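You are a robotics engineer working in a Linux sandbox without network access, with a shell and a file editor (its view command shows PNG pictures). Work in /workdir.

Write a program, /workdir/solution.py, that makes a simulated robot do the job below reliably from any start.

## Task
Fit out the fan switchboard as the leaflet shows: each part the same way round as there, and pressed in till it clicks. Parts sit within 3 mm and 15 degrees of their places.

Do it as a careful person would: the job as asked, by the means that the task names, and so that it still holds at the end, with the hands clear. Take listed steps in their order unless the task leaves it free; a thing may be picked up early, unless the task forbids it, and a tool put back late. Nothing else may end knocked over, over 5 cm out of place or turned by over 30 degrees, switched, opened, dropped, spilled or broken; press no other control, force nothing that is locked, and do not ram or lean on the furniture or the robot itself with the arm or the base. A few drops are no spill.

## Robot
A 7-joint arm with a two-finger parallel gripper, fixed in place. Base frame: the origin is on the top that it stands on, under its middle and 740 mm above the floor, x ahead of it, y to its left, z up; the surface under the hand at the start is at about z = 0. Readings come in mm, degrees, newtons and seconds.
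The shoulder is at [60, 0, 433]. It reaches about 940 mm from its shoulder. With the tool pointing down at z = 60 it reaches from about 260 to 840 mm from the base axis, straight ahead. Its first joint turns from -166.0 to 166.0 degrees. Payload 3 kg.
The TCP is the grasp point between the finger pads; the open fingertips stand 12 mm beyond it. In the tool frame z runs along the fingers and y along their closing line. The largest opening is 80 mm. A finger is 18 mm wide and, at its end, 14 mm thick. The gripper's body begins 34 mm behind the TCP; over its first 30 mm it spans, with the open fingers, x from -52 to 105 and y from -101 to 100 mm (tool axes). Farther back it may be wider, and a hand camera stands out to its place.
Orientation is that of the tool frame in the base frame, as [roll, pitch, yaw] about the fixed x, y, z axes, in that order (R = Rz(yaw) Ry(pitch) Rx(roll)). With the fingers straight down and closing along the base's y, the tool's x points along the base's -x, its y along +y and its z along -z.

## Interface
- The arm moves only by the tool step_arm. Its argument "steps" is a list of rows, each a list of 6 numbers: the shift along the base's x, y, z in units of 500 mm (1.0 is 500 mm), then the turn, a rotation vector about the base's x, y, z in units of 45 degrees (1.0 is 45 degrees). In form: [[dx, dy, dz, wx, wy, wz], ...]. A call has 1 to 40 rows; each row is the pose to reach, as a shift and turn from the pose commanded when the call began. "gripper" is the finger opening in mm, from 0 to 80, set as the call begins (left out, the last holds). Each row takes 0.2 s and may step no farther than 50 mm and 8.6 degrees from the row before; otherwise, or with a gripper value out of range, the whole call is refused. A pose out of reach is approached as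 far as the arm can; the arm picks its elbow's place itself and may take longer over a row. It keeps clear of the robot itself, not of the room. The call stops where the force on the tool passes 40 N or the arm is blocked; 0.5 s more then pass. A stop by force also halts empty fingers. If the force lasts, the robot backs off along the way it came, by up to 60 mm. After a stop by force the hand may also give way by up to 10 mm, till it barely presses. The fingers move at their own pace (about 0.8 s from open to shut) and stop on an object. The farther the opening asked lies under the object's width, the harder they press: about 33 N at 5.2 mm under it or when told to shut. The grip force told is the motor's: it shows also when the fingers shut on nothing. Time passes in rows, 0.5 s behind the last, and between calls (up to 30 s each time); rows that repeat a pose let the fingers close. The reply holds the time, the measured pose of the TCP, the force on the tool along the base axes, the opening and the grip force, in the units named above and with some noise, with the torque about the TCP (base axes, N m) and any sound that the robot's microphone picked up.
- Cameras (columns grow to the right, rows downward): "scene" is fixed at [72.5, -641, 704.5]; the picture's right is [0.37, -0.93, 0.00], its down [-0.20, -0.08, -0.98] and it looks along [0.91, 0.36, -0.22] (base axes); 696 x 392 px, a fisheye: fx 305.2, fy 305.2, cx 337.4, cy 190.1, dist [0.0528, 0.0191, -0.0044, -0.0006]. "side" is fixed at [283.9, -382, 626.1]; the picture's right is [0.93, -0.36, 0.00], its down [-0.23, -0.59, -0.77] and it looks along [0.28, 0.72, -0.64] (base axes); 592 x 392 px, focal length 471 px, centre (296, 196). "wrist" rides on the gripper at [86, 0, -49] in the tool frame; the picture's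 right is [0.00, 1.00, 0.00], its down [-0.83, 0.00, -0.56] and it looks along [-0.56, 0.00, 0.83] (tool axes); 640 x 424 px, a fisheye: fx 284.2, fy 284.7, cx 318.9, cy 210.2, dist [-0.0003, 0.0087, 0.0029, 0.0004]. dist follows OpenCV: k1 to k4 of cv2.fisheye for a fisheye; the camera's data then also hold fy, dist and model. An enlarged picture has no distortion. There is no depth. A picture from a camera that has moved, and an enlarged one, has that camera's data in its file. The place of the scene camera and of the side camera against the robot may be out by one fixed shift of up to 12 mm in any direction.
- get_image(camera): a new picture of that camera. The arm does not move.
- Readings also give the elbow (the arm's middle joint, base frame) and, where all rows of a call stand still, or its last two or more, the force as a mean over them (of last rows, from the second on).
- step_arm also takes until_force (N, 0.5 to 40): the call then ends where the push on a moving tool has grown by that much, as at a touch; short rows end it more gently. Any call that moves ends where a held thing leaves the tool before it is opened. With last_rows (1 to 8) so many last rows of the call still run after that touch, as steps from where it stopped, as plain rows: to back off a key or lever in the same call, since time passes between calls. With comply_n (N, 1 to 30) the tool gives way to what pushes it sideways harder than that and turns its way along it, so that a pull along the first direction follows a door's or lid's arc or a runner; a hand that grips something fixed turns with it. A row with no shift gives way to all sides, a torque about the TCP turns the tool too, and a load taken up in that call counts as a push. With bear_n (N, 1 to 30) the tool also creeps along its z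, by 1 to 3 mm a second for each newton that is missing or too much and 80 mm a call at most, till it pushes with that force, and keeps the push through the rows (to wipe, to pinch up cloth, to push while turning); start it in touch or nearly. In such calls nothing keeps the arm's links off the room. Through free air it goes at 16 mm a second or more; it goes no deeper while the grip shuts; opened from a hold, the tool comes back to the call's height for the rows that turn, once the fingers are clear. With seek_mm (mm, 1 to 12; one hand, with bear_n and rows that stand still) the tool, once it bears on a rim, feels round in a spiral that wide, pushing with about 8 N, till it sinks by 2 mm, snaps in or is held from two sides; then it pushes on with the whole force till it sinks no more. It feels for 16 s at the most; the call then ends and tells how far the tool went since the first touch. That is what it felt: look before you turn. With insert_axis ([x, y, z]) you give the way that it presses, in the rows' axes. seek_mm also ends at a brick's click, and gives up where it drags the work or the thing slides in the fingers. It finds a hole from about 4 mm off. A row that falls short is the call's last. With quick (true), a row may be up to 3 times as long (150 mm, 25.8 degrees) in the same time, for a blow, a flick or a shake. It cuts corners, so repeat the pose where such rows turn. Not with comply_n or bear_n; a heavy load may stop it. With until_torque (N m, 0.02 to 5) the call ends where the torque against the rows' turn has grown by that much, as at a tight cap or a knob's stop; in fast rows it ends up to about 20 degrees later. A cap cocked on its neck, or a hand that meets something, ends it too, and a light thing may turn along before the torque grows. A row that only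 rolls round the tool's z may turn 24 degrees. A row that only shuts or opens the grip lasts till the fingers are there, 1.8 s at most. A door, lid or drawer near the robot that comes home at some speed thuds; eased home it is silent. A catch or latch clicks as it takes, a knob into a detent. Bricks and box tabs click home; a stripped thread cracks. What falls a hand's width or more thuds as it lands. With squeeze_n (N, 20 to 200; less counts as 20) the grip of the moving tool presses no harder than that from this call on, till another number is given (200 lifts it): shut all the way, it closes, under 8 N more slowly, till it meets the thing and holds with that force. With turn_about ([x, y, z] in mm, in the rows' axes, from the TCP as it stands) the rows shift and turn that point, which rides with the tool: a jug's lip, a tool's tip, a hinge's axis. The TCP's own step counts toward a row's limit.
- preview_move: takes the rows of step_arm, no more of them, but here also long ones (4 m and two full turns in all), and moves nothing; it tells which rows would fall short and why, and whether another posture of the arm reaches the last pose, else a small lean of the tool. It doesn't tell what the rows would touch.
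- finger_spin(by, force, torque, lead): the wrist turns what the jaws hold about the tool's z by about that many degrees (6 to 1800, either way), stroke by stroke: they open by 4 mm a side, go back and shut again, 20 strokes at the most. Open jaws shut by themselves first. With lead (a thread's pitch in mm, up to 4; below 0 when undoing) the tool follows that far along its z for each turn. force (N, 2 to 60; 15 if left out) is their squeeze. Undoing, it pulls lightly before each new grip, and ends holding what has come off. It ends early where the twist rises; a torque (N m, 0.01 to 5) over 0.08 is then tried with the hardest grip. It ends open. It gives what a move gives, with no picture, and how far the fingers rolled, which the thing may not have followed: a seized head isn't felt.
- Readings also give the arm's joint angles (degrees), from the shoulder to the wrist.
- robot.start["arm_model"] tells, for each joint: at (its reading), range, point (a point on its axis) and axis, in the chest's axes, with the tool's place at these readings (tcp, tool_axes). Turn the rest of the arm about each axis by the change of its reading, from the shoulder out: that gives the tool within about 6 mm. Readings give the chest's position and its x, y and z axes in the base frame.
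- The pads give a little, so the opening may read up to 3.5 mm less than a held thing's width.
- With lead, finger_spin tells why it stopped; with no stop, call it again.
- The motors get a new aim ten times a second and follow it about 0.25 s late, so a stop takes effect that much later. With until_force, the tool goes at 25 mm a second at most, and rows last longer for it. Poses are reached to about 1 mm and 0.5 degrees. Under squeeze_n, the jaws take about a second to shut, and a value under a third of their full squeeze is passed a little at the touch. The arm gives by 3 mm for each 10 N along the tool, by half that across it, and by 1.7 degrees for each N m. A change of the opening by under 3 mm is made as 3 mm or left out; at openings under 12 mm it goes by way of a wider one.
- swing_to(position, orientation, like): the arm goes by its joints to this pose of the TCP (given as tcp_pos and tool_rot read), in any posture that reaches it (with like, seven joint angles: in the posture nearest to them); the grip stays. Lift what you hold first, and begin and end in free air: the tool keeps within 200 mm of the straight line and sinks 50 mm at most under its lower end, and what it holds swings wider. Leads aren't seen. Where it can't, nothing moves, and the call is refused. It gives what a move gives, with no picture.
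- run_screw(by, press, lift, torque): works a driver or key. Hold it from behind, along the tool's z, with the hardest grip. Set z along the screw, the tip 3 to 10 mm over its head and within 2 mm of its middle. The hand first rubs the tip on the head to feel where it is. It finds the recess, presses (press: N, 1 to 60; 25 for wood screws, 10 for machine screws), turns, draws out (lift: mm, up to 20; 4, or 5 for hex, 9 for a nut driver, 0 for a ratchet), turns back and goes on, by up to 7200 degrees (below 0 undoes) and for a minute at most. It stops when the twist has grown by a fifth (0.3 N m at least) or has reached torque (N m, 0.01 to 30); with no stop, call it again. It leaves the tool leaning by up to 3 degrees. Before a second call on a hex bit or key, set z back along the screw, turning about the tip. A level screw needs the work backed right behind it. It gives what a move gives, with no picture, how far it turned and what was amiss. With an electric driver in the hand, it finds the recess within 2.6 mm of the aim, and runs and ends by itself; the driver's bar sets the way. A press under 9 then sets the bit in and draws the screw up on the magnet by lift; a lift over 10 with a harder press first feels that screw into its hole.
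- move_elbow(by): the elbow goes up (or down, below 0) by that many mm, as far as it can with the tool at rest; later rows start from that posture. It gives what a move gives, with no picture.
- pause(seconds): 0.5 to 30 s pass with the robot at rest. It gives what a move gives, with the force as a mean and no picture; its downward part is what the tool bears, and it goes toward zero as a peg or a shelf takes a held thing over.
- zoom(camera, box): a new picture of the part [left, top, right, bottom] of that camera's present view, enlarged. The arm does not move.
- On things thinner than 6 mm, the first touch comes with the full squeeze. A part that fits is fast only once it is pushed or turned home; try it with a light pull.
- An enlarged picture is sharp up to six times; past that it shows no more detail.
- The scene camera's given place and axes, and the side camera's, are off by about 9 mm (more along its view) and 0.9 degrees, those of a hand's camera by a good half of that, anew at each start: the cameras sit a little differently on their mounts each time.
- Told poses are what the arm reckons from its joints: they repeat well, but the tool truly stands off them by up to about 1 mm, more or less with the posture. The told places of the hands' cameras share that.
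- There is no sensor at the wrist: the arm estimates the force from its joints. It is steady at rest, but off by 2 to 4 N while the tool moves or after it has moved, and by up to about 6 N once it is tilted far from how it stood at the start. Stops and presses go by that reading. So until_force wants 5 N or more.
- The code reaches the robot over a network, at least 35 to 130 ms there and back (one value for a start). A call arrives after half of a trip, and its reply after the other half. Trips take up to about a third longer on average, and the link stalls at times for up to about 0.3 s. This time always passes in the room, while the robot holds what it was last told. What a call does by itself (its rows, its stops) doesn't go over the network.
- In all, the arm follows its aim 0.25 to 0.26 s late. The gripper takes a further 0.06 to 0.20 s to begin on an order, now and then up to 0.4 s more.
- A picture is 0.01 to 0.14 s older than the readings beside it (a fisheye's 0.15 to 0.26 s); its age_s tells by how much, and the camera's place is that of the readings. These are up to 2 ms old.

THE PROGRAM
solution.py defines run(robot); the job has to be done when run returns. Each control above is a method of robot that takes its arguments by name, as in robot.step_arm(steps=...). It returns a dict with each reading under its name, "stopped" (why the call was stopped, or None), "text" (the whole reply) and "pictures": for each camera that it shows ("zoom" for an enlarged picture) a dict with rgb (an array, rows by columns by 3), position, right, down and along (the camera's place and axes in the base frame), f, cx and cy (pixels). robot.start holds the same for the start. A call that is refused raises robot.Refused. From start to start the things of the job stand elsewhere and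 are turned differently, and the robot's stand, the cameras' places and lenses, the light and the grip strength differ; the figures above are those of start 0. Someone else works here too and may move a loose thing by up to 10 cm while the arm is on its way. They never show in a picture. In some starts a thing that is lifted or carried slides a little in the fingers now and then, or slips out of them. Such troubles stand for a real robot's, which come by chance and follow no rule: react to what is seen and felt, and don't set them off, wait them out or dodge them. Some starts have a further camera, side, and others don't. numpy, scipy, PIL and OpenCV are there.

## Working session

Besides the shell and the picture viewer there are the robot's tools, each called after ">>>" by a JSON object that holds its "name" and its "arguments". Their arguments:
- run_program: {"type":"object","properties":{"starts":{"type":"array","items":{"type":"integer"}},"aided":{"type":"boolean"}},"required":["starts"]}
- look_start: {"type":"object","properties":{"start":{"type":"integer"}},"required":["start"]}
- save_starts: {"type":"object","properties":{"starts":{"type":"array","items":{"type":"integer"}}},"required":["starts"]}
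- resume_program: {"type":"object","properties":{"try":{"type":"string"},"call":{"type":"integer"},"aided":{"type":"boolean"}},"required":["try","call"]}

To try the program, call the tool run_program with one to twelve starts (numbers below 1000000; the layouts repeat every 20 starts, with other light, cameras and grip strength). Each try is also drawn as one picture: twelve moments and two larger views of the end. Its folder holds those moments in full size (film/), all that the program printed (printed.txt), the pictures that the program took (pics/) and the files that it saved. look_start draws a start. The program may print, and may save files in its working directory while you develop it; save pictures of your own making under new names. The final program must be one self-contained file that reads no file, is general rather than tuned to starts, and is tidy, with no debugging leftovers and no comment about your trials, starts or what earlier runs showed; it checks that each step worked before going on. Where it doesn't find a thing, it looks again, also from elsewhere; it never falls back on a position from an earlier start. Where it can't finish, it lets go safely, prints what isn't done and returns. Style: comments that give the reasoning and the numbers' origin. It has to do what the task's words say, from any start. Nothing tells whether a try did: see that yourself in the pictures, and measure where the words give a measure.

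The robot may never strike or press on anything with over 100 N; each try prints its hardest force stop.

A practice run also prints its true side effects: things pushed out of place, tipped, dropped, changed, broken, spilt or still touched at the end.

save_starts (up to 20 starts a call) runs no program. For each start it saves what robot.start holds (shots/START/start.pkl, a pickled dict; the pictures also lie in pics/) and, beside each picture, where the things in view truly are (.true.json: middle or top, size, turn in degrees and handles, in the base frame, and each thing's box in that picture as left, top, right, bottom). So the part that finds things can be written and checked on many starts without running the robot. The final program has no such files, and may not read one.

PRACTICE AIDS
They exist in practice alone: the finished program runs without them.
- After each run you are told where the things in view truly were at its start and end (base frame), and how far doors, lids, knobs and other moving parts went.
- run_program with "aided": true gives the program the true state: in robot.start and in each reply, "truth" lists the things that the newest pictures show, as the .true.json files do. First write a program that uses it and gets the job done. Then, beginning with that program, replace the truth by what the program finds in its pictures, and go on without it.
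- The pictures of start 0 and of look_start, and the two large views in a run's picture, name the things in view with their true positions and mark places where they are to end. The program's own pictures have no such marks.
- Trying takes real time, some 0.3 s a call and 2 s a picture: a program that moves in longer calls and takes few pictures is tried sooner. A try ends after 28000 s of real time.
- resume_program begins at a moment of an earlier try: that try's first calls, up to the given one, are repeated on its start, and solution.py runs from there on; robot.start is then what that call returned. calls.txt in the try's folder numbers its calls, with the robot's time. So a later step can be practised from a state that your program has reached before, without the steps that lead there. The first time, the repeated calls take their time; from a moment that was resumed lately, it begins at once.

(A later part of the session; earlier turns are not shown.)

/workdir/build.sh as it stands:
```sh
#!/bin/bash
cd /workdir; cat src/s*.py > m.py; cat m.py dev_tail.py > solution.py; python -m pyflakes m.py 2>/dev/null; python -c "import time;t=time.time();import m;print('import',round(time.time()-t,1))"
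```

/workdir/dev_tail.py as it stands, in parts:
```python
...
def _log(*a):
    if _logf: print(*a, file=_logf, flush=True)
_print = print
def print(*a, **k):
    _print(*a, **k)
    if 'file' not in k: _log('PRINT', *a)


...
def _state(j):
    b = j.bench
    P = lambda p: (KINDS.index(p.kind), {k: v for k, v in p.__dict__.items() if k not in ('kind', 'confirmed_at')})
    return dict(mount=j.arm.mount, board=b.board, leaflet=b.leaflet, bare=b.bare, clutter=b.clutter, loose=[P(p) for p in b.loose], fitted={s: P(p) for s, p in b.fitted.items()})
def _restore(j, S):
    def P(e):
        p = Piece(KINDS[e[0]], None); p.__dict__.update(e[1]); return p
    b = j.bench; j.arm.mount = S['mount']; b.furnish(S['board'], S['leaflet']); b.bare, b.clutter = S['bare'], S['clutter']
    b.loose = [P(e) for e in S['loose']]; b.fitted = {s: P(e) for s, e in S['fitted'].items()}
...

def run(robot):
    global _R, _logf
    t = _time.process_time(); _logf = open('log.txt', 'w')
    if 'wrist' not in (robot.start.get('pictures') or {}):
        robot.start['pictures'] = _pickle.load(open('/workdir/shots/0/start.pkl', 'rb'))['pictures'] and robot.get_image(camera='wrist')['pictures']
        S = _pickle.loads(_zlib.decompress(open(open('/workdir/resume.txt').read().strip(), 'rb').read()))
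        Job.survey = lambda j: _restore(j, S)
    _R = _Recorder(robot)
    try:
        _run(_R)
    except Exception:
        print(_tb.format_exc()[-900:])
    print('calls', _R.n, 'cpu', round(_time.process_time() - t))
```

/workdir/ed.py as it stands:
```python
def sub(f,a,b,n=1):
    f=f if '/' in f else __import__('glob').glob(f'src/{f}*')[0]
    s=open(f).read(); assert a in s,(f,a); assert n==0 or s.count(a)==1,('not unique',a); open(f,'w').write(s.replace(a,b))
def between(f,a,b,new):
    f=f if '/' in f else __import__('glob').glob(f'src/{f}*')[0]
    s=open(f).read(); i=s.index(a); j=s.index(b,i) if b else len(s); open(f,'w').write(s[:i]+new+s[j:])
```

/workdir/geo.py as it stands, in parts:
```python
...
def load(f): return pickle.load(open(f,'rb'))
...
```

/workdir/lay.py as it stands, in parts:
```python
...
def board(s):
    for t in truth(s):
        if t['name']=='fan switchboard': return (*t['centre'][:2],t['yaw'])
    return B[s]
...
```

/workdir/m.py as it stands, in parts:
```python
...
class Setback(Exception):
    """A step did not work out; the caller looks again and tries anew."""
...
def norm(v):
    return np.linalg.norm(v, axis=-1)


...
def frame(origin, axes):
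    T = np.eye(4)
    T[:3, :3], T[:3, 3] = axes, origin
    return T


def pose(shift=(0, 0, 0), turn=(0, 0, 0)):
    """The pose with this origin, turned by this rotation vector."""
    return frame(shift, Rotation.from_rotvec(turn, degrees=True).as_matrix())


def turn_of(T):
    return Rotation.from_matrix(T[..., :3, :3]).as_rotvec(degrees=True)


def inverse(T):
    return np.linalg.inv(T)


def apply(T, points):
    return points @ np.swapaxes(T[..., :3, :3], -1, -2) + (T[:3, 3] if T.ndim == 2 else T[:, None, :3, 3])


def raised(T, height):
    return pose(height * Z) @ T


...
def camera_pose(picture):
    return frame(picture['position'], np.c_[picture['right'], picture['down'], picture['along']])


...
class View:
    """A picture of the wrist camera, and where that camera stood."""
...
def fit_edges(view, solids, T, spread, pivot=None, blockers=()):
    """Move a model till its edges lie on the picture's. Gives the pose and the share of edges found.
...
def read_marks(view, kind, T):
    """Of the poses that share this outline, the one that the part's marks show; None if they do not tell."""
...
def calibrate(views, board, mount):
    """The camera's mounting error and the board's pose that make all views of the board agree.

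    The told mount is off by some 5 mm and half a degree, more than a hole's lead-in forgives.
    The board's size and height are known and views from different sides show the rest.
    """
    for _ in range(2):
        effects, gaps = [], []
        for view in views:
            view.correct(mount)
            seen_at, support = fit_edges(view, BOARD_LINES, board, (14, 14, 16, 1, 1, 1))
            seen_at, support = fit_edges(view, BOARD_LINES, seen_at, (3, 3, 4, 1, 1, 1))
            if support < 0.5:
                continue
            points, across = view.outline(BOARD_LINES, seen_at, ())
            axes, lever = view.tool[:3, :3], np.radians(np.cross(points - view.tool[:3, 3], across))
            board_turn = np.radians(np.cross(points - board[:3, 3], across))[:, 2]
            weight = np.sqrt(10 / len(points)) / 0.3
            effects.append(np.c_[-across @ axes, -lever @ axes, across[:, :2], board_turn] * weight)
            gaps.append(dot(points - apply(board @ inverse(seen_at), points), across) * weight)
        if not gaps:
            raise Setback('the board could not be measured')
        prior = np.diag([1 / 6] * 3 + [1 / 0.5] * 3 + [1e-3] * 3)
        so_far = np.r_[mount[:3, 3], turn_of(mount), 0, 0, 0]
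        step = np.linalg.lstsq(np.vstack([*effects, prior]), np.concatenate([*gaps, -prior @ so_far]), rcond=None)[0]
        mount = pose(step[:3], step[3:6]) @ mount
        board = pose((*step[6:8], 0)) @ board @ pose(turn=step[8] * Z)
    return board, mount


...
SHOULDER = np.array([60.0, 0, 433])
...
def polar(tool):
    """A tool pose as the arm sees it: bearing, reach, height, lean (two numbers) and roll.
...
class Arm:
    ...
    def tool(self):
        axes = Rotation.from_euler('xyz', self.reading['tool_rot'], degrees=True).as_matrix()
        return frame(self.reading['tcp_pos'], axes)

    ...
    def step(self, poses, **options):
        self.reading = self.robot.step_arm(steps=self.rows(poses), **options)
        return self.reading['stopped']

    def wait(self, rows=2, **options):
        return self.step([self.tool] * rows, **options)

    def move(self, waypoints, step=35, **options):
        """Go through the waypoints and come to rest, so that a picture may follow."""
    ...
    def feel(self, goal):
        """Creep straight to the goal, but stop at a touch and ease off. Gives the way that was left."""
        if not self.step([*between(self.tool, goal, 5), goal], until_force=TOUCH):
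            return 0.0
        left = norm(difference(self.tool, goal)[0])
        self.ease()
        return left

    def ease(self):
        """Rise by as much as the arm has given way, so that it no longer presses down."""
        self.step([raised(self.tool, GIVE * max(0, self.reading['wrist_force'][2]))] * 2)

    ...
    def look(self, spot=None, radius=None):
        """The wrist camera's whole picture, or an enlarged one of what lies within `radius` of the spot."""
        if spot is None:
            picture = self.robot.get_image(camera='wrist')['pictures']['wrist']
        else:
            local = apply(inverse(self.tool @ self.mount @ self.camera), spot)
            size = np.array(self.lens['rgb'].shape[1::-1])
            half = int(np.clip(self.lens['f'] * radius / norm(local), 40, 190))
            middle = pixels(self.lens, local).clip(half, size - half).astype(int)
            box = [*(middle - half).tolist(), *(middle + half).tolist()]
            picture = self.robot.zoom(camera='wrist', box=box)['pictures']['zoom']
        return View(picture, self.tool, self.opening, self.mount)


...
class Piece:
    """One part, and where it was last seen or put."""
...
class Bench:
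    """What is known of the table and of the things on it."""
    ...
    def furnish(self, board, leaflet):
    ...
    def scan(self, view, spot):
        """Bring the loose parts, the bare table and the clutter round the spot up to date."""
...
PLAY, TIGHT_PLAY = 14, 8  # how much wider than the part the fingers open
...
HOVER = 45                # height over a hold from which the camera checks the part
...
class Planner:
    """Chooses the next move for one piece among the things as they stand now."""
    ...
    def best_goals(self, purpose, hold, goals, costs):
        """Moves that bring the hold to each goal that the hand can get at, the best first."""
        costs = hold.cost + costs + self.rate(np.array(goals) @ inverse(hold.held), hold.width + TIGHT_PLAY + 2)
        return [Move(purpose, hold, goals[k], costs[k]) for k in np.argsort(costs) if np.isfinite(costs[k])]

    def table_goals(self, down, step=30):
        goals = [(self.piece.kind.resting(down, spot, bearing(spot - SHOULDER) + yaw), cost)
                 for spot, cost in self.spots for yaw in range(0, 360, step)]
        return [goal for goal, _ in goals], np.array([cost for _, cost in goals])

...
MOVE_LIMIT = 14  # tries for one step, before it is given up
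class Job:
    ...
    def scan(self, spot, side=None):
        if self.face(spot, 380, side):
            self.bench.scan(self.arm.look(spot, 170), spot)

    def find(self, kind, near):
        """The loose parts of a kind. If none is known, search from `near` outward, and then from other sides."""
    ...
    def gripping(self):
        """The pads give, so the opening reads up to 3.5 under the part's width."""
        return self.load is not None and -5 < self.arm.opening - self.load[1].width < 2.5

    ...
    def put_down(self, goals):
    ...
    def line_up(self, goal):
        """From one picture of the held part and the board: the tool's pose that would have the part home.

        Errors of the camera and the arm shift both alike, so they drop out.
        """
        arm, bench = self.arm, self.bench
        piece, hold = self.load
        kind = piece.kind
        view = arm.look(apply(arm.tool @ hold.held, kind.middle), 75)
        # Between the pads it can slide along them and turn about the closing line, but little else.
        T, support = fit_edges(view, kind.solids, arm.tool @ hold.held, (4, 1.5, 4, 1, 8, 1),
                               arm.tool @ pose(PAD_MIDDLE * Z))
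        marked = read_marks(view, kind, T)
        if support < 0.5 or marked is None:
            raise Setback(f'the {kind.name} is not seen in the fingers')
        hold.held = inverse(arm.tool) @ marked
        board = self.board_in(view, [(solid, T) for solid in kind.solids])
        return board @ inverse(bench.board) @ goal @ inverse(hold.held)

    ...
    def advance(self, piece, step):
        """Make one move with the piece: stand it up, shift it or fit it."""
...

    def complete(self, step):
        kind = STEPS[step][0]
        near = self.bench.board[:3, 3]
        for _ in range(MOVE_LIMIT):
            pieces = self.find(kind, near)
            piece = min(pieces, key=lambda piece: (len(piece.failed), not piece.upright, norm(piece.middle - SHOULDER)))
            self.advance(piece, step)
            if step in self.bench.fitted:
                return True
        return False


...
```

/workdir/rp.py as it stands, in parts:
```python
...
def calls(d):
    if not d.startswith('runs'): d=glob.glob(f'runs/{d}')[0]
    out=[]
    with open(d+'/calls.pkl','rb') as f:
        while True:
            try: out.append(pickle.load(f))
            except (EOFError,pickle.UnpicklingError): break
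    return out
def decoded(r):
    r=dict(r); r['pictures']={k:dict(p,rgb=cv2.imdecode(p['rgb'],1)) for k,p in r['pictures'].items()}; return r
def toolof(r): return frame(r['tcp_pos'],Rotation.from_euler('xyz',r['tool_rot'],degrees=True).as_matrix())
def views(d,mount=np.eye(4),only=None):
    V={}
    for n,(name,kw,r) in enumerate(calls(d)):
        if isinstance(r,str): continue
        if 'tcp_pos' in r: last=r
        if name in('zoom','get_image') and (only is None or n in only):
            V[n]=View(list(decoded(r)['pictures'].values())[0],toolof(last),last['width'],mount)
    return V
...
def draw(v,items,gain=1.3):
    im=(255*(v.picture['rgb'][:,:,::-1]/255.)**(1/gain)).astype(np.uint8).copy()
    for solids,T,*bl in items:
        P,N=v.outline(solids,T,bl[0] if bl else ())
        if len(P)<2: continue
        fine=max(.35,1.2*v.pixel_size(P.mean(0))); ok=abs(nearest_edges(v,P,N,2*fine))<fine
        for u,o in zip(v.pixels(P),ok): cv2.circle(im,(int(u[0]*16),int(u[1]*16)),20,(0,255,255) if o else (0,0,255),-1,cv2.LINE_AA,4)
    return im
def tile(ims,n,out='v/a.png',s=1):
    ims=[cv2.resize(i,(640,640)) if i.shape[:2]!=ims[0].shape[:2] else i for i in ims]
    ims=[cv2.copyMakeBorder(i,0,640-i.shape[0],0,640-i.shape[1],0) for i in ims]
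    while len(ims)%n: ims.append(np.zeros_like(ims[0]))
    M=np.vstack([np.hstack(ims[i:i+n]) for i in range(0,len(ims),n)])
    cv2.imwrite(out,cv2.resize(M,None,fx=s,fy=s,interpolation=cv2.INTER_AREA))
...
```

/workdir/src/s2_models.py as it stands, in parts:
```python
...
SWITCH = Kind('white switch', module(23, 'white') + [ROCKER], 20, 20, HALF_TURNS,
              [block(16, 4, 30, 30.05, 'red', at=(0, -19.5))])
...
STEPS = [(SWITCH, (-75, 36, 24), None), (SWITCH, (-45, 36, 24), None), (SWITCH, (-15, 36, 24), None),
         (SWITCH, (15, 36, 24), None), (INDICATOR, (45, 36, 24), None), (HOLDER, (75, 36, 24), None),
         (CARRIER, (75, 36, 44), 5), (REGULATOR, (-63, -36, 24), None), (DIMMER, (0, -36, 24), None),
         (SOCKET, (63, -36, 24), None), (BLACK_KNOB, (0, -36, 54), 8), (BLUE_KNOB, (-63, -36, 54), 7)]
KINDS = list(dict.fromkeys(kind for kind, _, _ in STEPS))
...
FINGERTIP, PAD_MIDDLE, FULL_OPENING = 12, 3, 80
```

View /workdir/v/a.png

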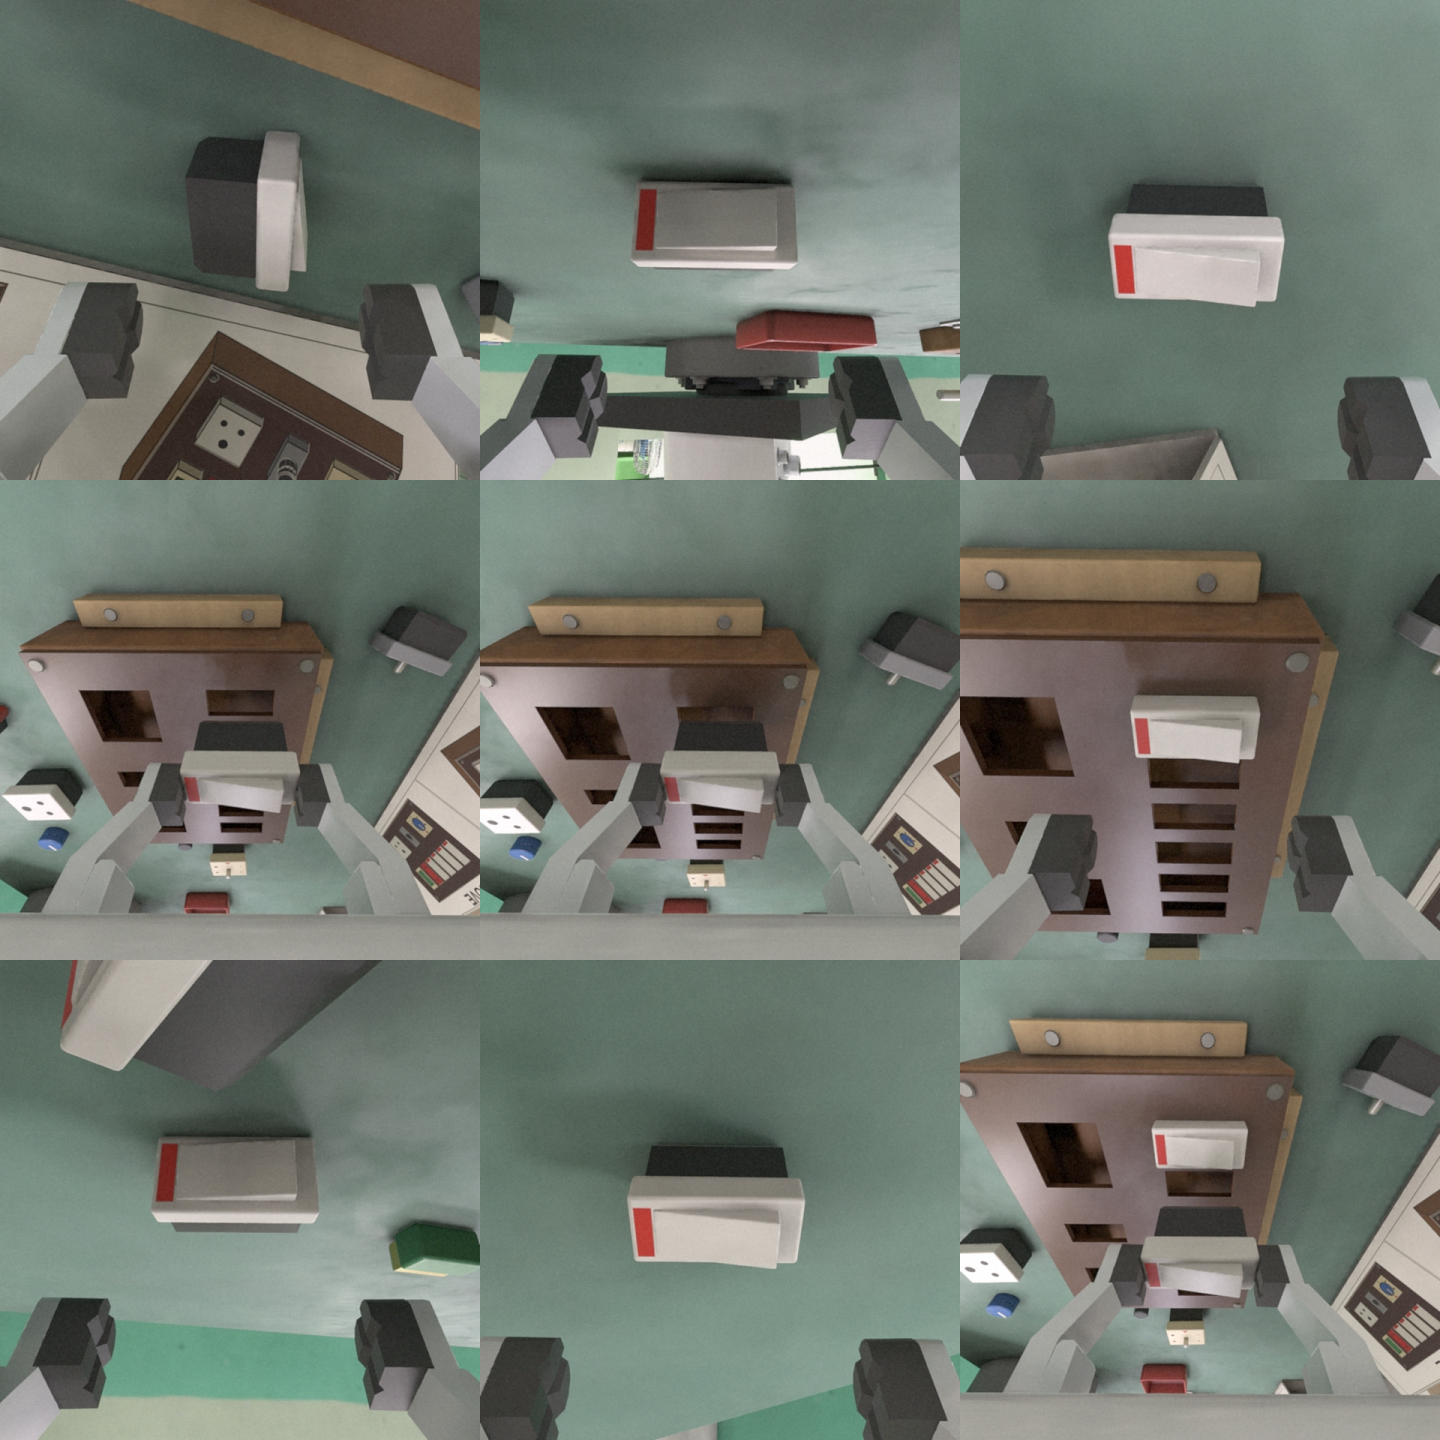

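```bash
cd /workdir; cat >> rp.py <<'E'
import zlib
def state(d,n):
    f=[f for f in sorted(glob.glob(f'runs/{d}/ck_*')) if int(f[-6:-2])<=n][-1]
    S=pickle.loads(zlib.decompress(open(f,'rb').read()))
    def P(e):
        p=Piece(KINDS[e[0]],None); p.__dict__.update(e[1]); return p
    b=Bench(); b.furnish(S['board'],S['leaflet']); b.bare,b.clutter=S['bare'],S['clutter']
    b.loose=[P(e) for e in S['loose']]; b.fitted={s:P(e) for s,e in S['fitted'].items()}
    return b,S['mount']
def dd(a,b):
    D=inverse(a)@b; return f'{D[:3,3]} {turn_of(D)}'
E
python - <<'E'
from rp import *
d='012_start0'; C=calls(d); cam=inverse(toolof(C[0][2]))@camera_pose(C[0][2]['pictures']['wrist'])
b,M=state(d,161)
for n,v in views(d,M).items():
    print(n,(v.picture['position']-(v.tool@cam)[:3,3]).round(1),v.picture.get('age_s'),end='; ')
print()
for n in range(120,131): print(n,C[n][0],(np.array(C[n][1].get('steps',[[0]*6]))[-1]*([500]*3+[45]*3)).round(1),C[n][2].get('tcp_pos'),C[n][2].get('tool_rot'))
ims=[]
for n,v in views(d,M,[122,124,161]).items():
    T0=v.tool@pose((0,0,34),180*Y)
    for t in (0,180):
        T,s=fit_edges(v,SWITCH.solids,T0@pose(turn=t*Z),(4,1.5,4,1,8,1),v.tool@pose(3*Z)); print(n,t,dd(T0@pose(turn=t*Z),T),s,read_marks(v,SWITCH,T) is None)
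        ims.append(cv2.resize(draw(v,[(SWITCH.solids,T)])[260:500,200:440],(640,640),interpolation=cv2.INTER_CUBIC))
tile(ims,3,s=.75)
E
```

```text
4 [-0.8 -1.5 -0.1] 0.25; 5 [-0.8 -1.5 -0.1] 0.24; 10 [ 1.3  0.2 -0.2] 0.239; 11 [ 1.3  0.2 -0.1] 0.22; 17 [ 2.3 -2.   0. ] 0.227; 25 [ 1.4  0.3 -0.1] 0.243; 29 [-0.6 -1.  -0.3] 0.227; 33 [ 0.5 -2.5  0.1] 0.222; 37 [ 1.8 -2.6 -0.3] 0.252; 43 [-0.1 -2.3 -0.2] 0.221; 47 [-0.2 -0.3 -0.1] 0.24; 51 [-0.3 -0.3  0.2] 0.22; 55 [-0.1 -0.1 -0.4] 0.234; 61 [-0.6 -0.8  0.1] 0.238; 67 [-0.3 -0.7  0.2] 0.242; 71 [ 0.7  0.4 -0.2] 0.245; 91 [ 1.  -2.9 -0.5] 0.244; 111 [-0.7 -0.7 -0.2] 0.228; 122 [ 2.7 -1.8 -0.3] 0.249; 124 [ 2.5 -1.7 -0.1] 0.23; 132 [ 2.7 -1.7 -0.2] 0.24; 136 [ 1.  -3.  -0.6] 0.237; 152 [-0.1 -2.6 -0.3] 0.221; 161 [ 2.7 -1.8 -0.2] 0.233; 
120 swing_to [0 0 0 0 0 0] [634.2, 179.0, 113.0] [-180.0, -0.1, 44.8]
121 step_arm [-0.6  0.8 -9.9  0.2 -0.4  0.2] [633.0, 180.6, 103.5] [179.6, -0.9, 45.0]
122 zoom [0 0 0 0 0 0] None None
123 step_arm [  0.8  -1.5 -16.3  -0.5   0.9   0.1] [634.0, 178.5, 86.5] [-180.0, -0.1, 44.9]
124 zoom [0 0 0 0 0 0] None None
125 step_arm [-0.2  2.9 -3.   0.7 -0.6  0.3] [633.6, 181.0, 83.7] [179.8, -0.5, 45.4]
126 step_arm [  0.2   0.4 -24.2   0.6  -0.2  -0.2] [634.2, 181.6, 78.2] [-179.8, -0.7, 45.4]
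127 step_arm [ 0.   0.   0.2  0.  -0.   0. ] [634.1, 181.5, 78.3] [-179.8, -0.7, 45.4]
128 step_arm [ 0.  0.  0.  0. -0.  0.] [632.0, 179.8, 57.6] [-179.7, -0.3, 45.2]
129 step_arm [ 0.   0.   1.2  0.   0.  -0. ] [632.8, 180.1, 58.1] [-179.7, -0.3, 45.3]
130 step_arm [0. 0. 0. 0. 0. 0.] [632.7, 180.3, 58.9] [-179.7, -0.3, 45.3]
122 0 [-0.4   0.14 -0.88] [-0.01  0.13  0.01] 0.7439024390243902 False
122 180 [ 3.14 -1.06  2.15] [-0.12  1.86  0.02] 0.6012269938650306 True
124 0 [-0.26 -0.   -0.65] [-0.04  0.21  0.03] 0.7621951219512195 False
124 180 [ 1.62 -1.04  3.08] [-0.22  5.31 -0.03] 0.5903614457831325 True
161 0 [ 1.69 -0.46 -0.03] [-0.14 -0.26  0.04] 0.782051282051282 True
161 180 [-0.54  0.08  1.2 ] [-0.01  1.01  0.09] 0.5123456790123457 True
```

View /workdir/v/a.png

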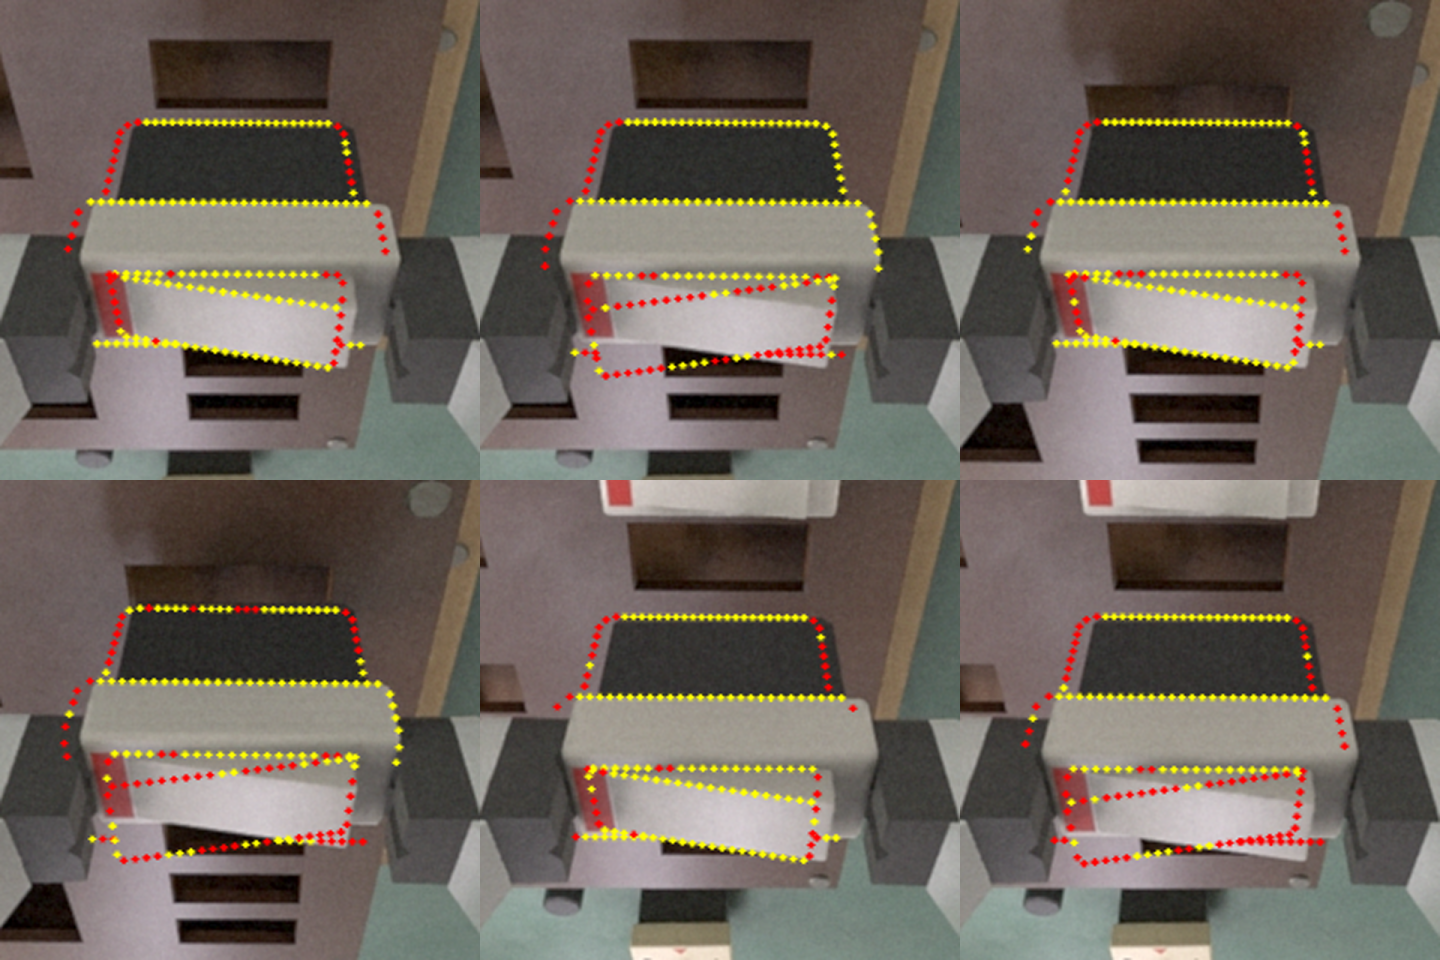

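```bash
cd /workdir; python - <<'E'
from rp import *
for d in ('012_start0','009_start3','009_start4'):
  C=calls(d); p=C[0][2]['pictures']['wrist']; T=toolof(C[0][2]); print(d,'start',apply(inverse(T),np.array(p['position'])),np.array(p['position']),(inverse(T)@camera_pose(p))[:3,:3].round(3).tolist())
  A=[];B=[]
  for n,v in views(d).items():
    e=np.array(v.picture['position'])-v.tool[:3,3]; A.append(np.c_[v.tool[:3,:3],np.eye(3)]); B.append(e)
    if d=='012_start0': print(n,polar(v.tool).round(),e@v.tool[:3,:3], (inverse(v.tool)@camera_pose(v.picture))[:3,:3].round(3).tolist() if C[n][0]=='get_image' else '')
  A=np.vstack(A);B=np.concatenate(B); x=np.linalg.lstsq(A,B,rcond=1e-2)[0]; print(x,(A@x-B).std(),abs(A@x-B).max())
E
```

```text
012_start0 start [ 85.1  -1.4 -49. ] [131.  362.1 390.1] [[-0.001, -0.826, -0.563], [1.0, -0.001, 0.0], [-0.001, -0.563, 0.826]]
4 [ 67. 420. 381.   0.   0.   0.] [ 86.78  -1.26 -48.85] [[0.001, -0.827, -0.563], [1.0, 0.001, -0.0], [0.001, -0.563, 0.827]]
5 [ 67. 420. 381.   0.   0.   0.] [ 86.78  -1.26 -48.85] 
10 [ 28. 483. 364.   0.   0.  73.] [ 84.37  -0.32 -48.85] 
11 [ 28. 483. 364.   0.   0.  73.] [ 84.37  -0.32 -48.95] [[0.001, -0.827, -0.562], [1.0, 0.001, 0.001], [-0.0, -0.562, 0.827]]
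17 [  18.  564.  186.    0.   -0. -192.] [ 86.06   1.47 -49.06] 
25 [ 22. 502. 185.  -0.   0.  67.] [ 84.36  -0.17 -48.9 ] 
29 [ 15. 481. 185.   0.   0. -30.] [ 86.2   -1.68 -48.7 ] 
33 [  13.  369.  265.    0.    0. -107.] [ 87.5   -0.57 -49.11] 
37 [   2.  299.  265.    0.   -0. -178.] [ 86.87   1.18 -48.7 ] 
43 [ -38.  477.  265.    0.    0. -142.] [ 87.31  -0.76 -48.8 ] 
47 [ -7. 387. 266.   0.   0. -23.] [ 85.4   -1.63 -48.91] 
51 [ 11. 550. 265.   0.  -0.  -4.] [ 85.42  -1.58 -49.2 ] 
55 [ 21. 752. 265.  -0.  -0.   6.] [ 85.2   -1.48 -48.65] 
61 [ 39. 678. 265.   0.   0.   9.] [ 86.06  -1.78 -49.06] 
67 [ 40. 445. 265.  -0.  -0.  10.] [ 85.73  -1.81 -49.19] 
71 [  4. 585.  58.   0.  -0.  28.] [ 84.59  -0.74 -48.76] 
91 [ -27.  453.   60.   -0.   32. -180.] [ 87.3    0.72 -49.74] 
111 [-28. 446.  79.  -0.  -0. -60.] [ 86.06  -1.68 -48.8 ] 
122 [  17.  601.  104.    0.   -1. -208.] [ 85.77   1.75 -48.65] 
124 [  17.  601.   86.    0.   -0. -208.] [ 85.65   1.55 -48.85] 
132 [  17.  600.  103.    0.   -0. -208.] [ 85.81   1.75 -48.86] 
136 [  33.  728.   60.   19.   12. -122.] [ 87.36   0.91 -49.26] 
152 [ 46. 598.  79.   0.  -0. -60.] [ 87.54  -0.6  -48.71] 
161 [  16.  575.  103.   -0.   -1. -209.] [ 85.75   1.79 -48.79] 
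[ 85.97  -0.03 -49.01   0.97  -1.32  -0.14] 0.13234719059638056 0.33426571041650277
009_start3 start [ 84.5  -0.3 -48.7] [ 38.8 397.7 400.3] [[0.002, -0.827, -0.562], [1.0, 0.001, 0.002], [-0.001, -0.562, 0.827]]
[ 86.12  -0.02 -24.44   1.4   -0.13  24.47] 0.1797189729840786 0.4411588818634158
009_start4 start [ 82.6   1.  -45.4] [ -76.5 -545.1  311.8] [[0.001, -0.827, -0.562], [1.0, 0.001, -0.001], [0.001, -0.562, 0.827]]
[ 83.67  -0.   -22.72   1.15   0.9   22.72] 0.2006920075123907 0.43909347972470414
```

```bash
cd /workdir; python - <<'E'
from ed import *
sub('s4','''        return View(picture, self.tool, self.opening, self.mount)''','''        # The camera's told place stands a millimetre or two off the tool's; all is measured from the tool.
        return View({**picture, 'position': apply(self.tool, self.camera[:3, 3])}, self.tool, self.opening, self.mount)''')
sub('s7','''        marked = read_marks(view, kind, T)
        if support < 0.5 or marked is None:
            raise Setback(f'the {kind.name} is not seen in the fingers')
        hold.held = inverse(arm.tool) @ marked
''','''        if support < 0.5:
            raise Setback(f'the {kind.name} is not seen in the fingers')
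        marked = read_marks(view, kind, T)
        hold.held = inverse(arm.tool) @ (T if marked is None else marked)
''')
sub('s7',"-5 < self.arm.opening","-7 < self.arm.opening")
between('s7','    def complete(','def run(','''    def recover(self):
        """After a setback: put down what is still held, free the fingers and rise."""
        arm, bench = self.arm, self.bench
        arm.wait(4)
        arm.ease()
        if self.load:
            piece, hold = self.load
            if arm.opening > 6:
                try:
                    arm.move([raised(arm.tool, 25)], step=10)
                    planner = Planner(bench, piece)
                    moves = planner.best_goals('shift', hold, *planner.table_goals(-piece.pose[2, :3]))
                    return self.put_down([move.goal for move in moves[:5]] + [piece.pose])
                except Setback:
                    arm.feel(raised(arm.tool, -arm.tool[2, 3]))
                    arm.wait(3, gripper=min(arm.opening + PLAY, FULL_OPENING))
            bench.loose.remove(piece)
            self.load = None
        arm.step(between(arm.tool, raised(arm.tool, HOVER), 15))

    def complete(self, step):
        kind = STEPS[step][0]
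        near = self.bench.board[:3, 3]
        for _ in range(MOVE_LIMIT):
            pieces = self.find(kind, near)
            if not pieces:
                break
            piece = min(pieces, key=lambda piece: (len(piece.failed), not piece.upright, norm(piece.middle - SHOULDER)))
            try:
                self.advance(piece, step)
            except Setback as trouble:
                print(f'Step {step + 1}: {trouble}; looking again.')
                near = self.arm.tool[:3, 3] * (1, 1, 0)
                self.recover()
                self.scan(near)
            if step in self.bench.fitted:
                return True
        return False


''')
s=open('rp.py').read()
s=s.replace("""            V[n]=View(list(decoded(r)['pictures'].values())[0],toolof(last),last['width'],mount)""","""            p=list(decoded(r)['pictures'].values())[0]; p['position']=apply(toolof(last),cam[:3,3]); V[n]=View(p,toolof(last),last['width'],mount)""")
s=s.replace("""    V={}
    for n,(name,kw,r) in enumerate(calls(d)):""","""    V={}; C=calls(d); cam=inverse(toolof(C[0][2]))@camera_pose(C[0][2]['pictures']['wrist'])
    for n,(name,kw,r) in enumerate(C):""")
open('rp.py','w').write(s)
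sub('./dev_tail.py',"""        robot.start['pictures'] = _pickle.load(open('/workdir/shots/0/start.pkl', 'rb'))['pictures'] and robot.get_image(camera='wrist')['pictures']
""","""        robot.start['pictures'] = robot.get_image(camera='wrist')['pictures']
""")
sub('./dev_tail.py',"return dict(mount=j.arm.mount,","return dict(mount=j.arm.mount, camera=j.arm.camera,")
sub('./dev_tail.py',"b = j.bench; j.arm.mount = S['mount'];","b = j.bench; j.arm.mount = S['mount']; j.arm.camera = S['camera'];")
sub('./dev_tail.py',"""        Job.survey = lambda j: _restore(j, S)""","""        Job.survey = lambda j: _restore(j, S)
        robot.start['pictures']['wrist']['position'] = apply(frame(robot.start['tcp_pos'], Rotation.from_euler('xyz', robot.start['tool_rot'], degrees=True).as_matrix()), S['camera'][:3, 3])""")
sub('./dev_tail.py',"print(_tb.format_exc()[-900:])","_log(_tb.format_exc()); _print(_tb.format_exc()[-300:])")
E
./build.sh
```

```text
import 0.4
```

>>> {"name": "run_program", "arguments": {"starts": [0]}}

```text
start 0: the program ran to its end; ended at 1191 s after 674 calls; force stops 0; side effects: none; picture: runs/013_start0/film.png
truly, at the start (base frame, mm): white switch module middle [760.0, 284.0, 11.0], turned 22.0 degrees; white switch module middle [659.0, 405.0, 11.0], turned 156.0 degrees; white switch module middle [649.0, 39.0, 11.0], turned -114.0 degrees; white switch module middle [732.0, 375.0, 11.0], turned -154.0 degrees; red indicator module middle [446.0, 306.0, 11.0], turned -159.0 degrees; ivory fuse holder middle [816.0, 334.0, 11.0], turned 32.0 degrees; cream fan regulator middle [413.0, -14.0, 20.0], turned -43.0 degrees; grey dimmer module middle [728.0, 116.0, 11.0], turned 25.0 degrees; white socket module middle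 [392.0, 219.0, 15.0], turned 48.0 degrees; green fuse carrier middle [564.0, 355.0, 8.0], turned 138.0 degrees; blue regulator knob middle [275.0, 173.0, 8.0], turned 148.0 degrees; black dimmer knob middle [391.0, 45.0, 8.0], turned 174.0 degrees
truly, at the end (base frame, mm): white switch module middle [590.0, 138.0, 42.0], turned -134.0 degrees; white switch module middle [610.0, 160.0, 42.0], turned -135.0 degrees; white switch module middle [631.0, 181.0, 42.0], turned -135.0 degrees; white switch module middle [568.0, 117.0, 42.0], turned -135.0 degrees; red indicator module middle [547.0, 96.0, 41.0], turned -135.0 degrees; ivory fuse holder middle [526.0, 74.0, 39.0], turned -134.0 degrees; cream fan regulator middle [572.0, 223.0, 44.0], turned -134.0 degrees; grey dimmer module middle [527.0, 178.0, 44.0], turned 46.0 degrees; white socket module middle [483.0, 133.0, 39.0], turned -134.0 degrees; green fuse carrier middle [526.0, 75.0, 57.0], turned 46.0 degrees; blue regulator knob middle [572.0, 223.0, 63.0], turned -134.0 degrees; black dimmer knob middle [527.0, 178.0, 63.0], turned 11.0 degrees; fan switchboard middle [553.0, 153.0, 23.0], turned -135.0 degrees; leaflet middle [768.0, -61.0, 133.0], turned -136.0 degrees
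The elbow stays as it is.
Step 5: the red indicator is not where it was; looking again.
Step 9: the fingers met something on the way down; looking again.
Step 12: there is no way to carry the part on; looking again.
Step 12: the blue regulator knob is not where it was; looking again.
calls 674 cpu 53
```

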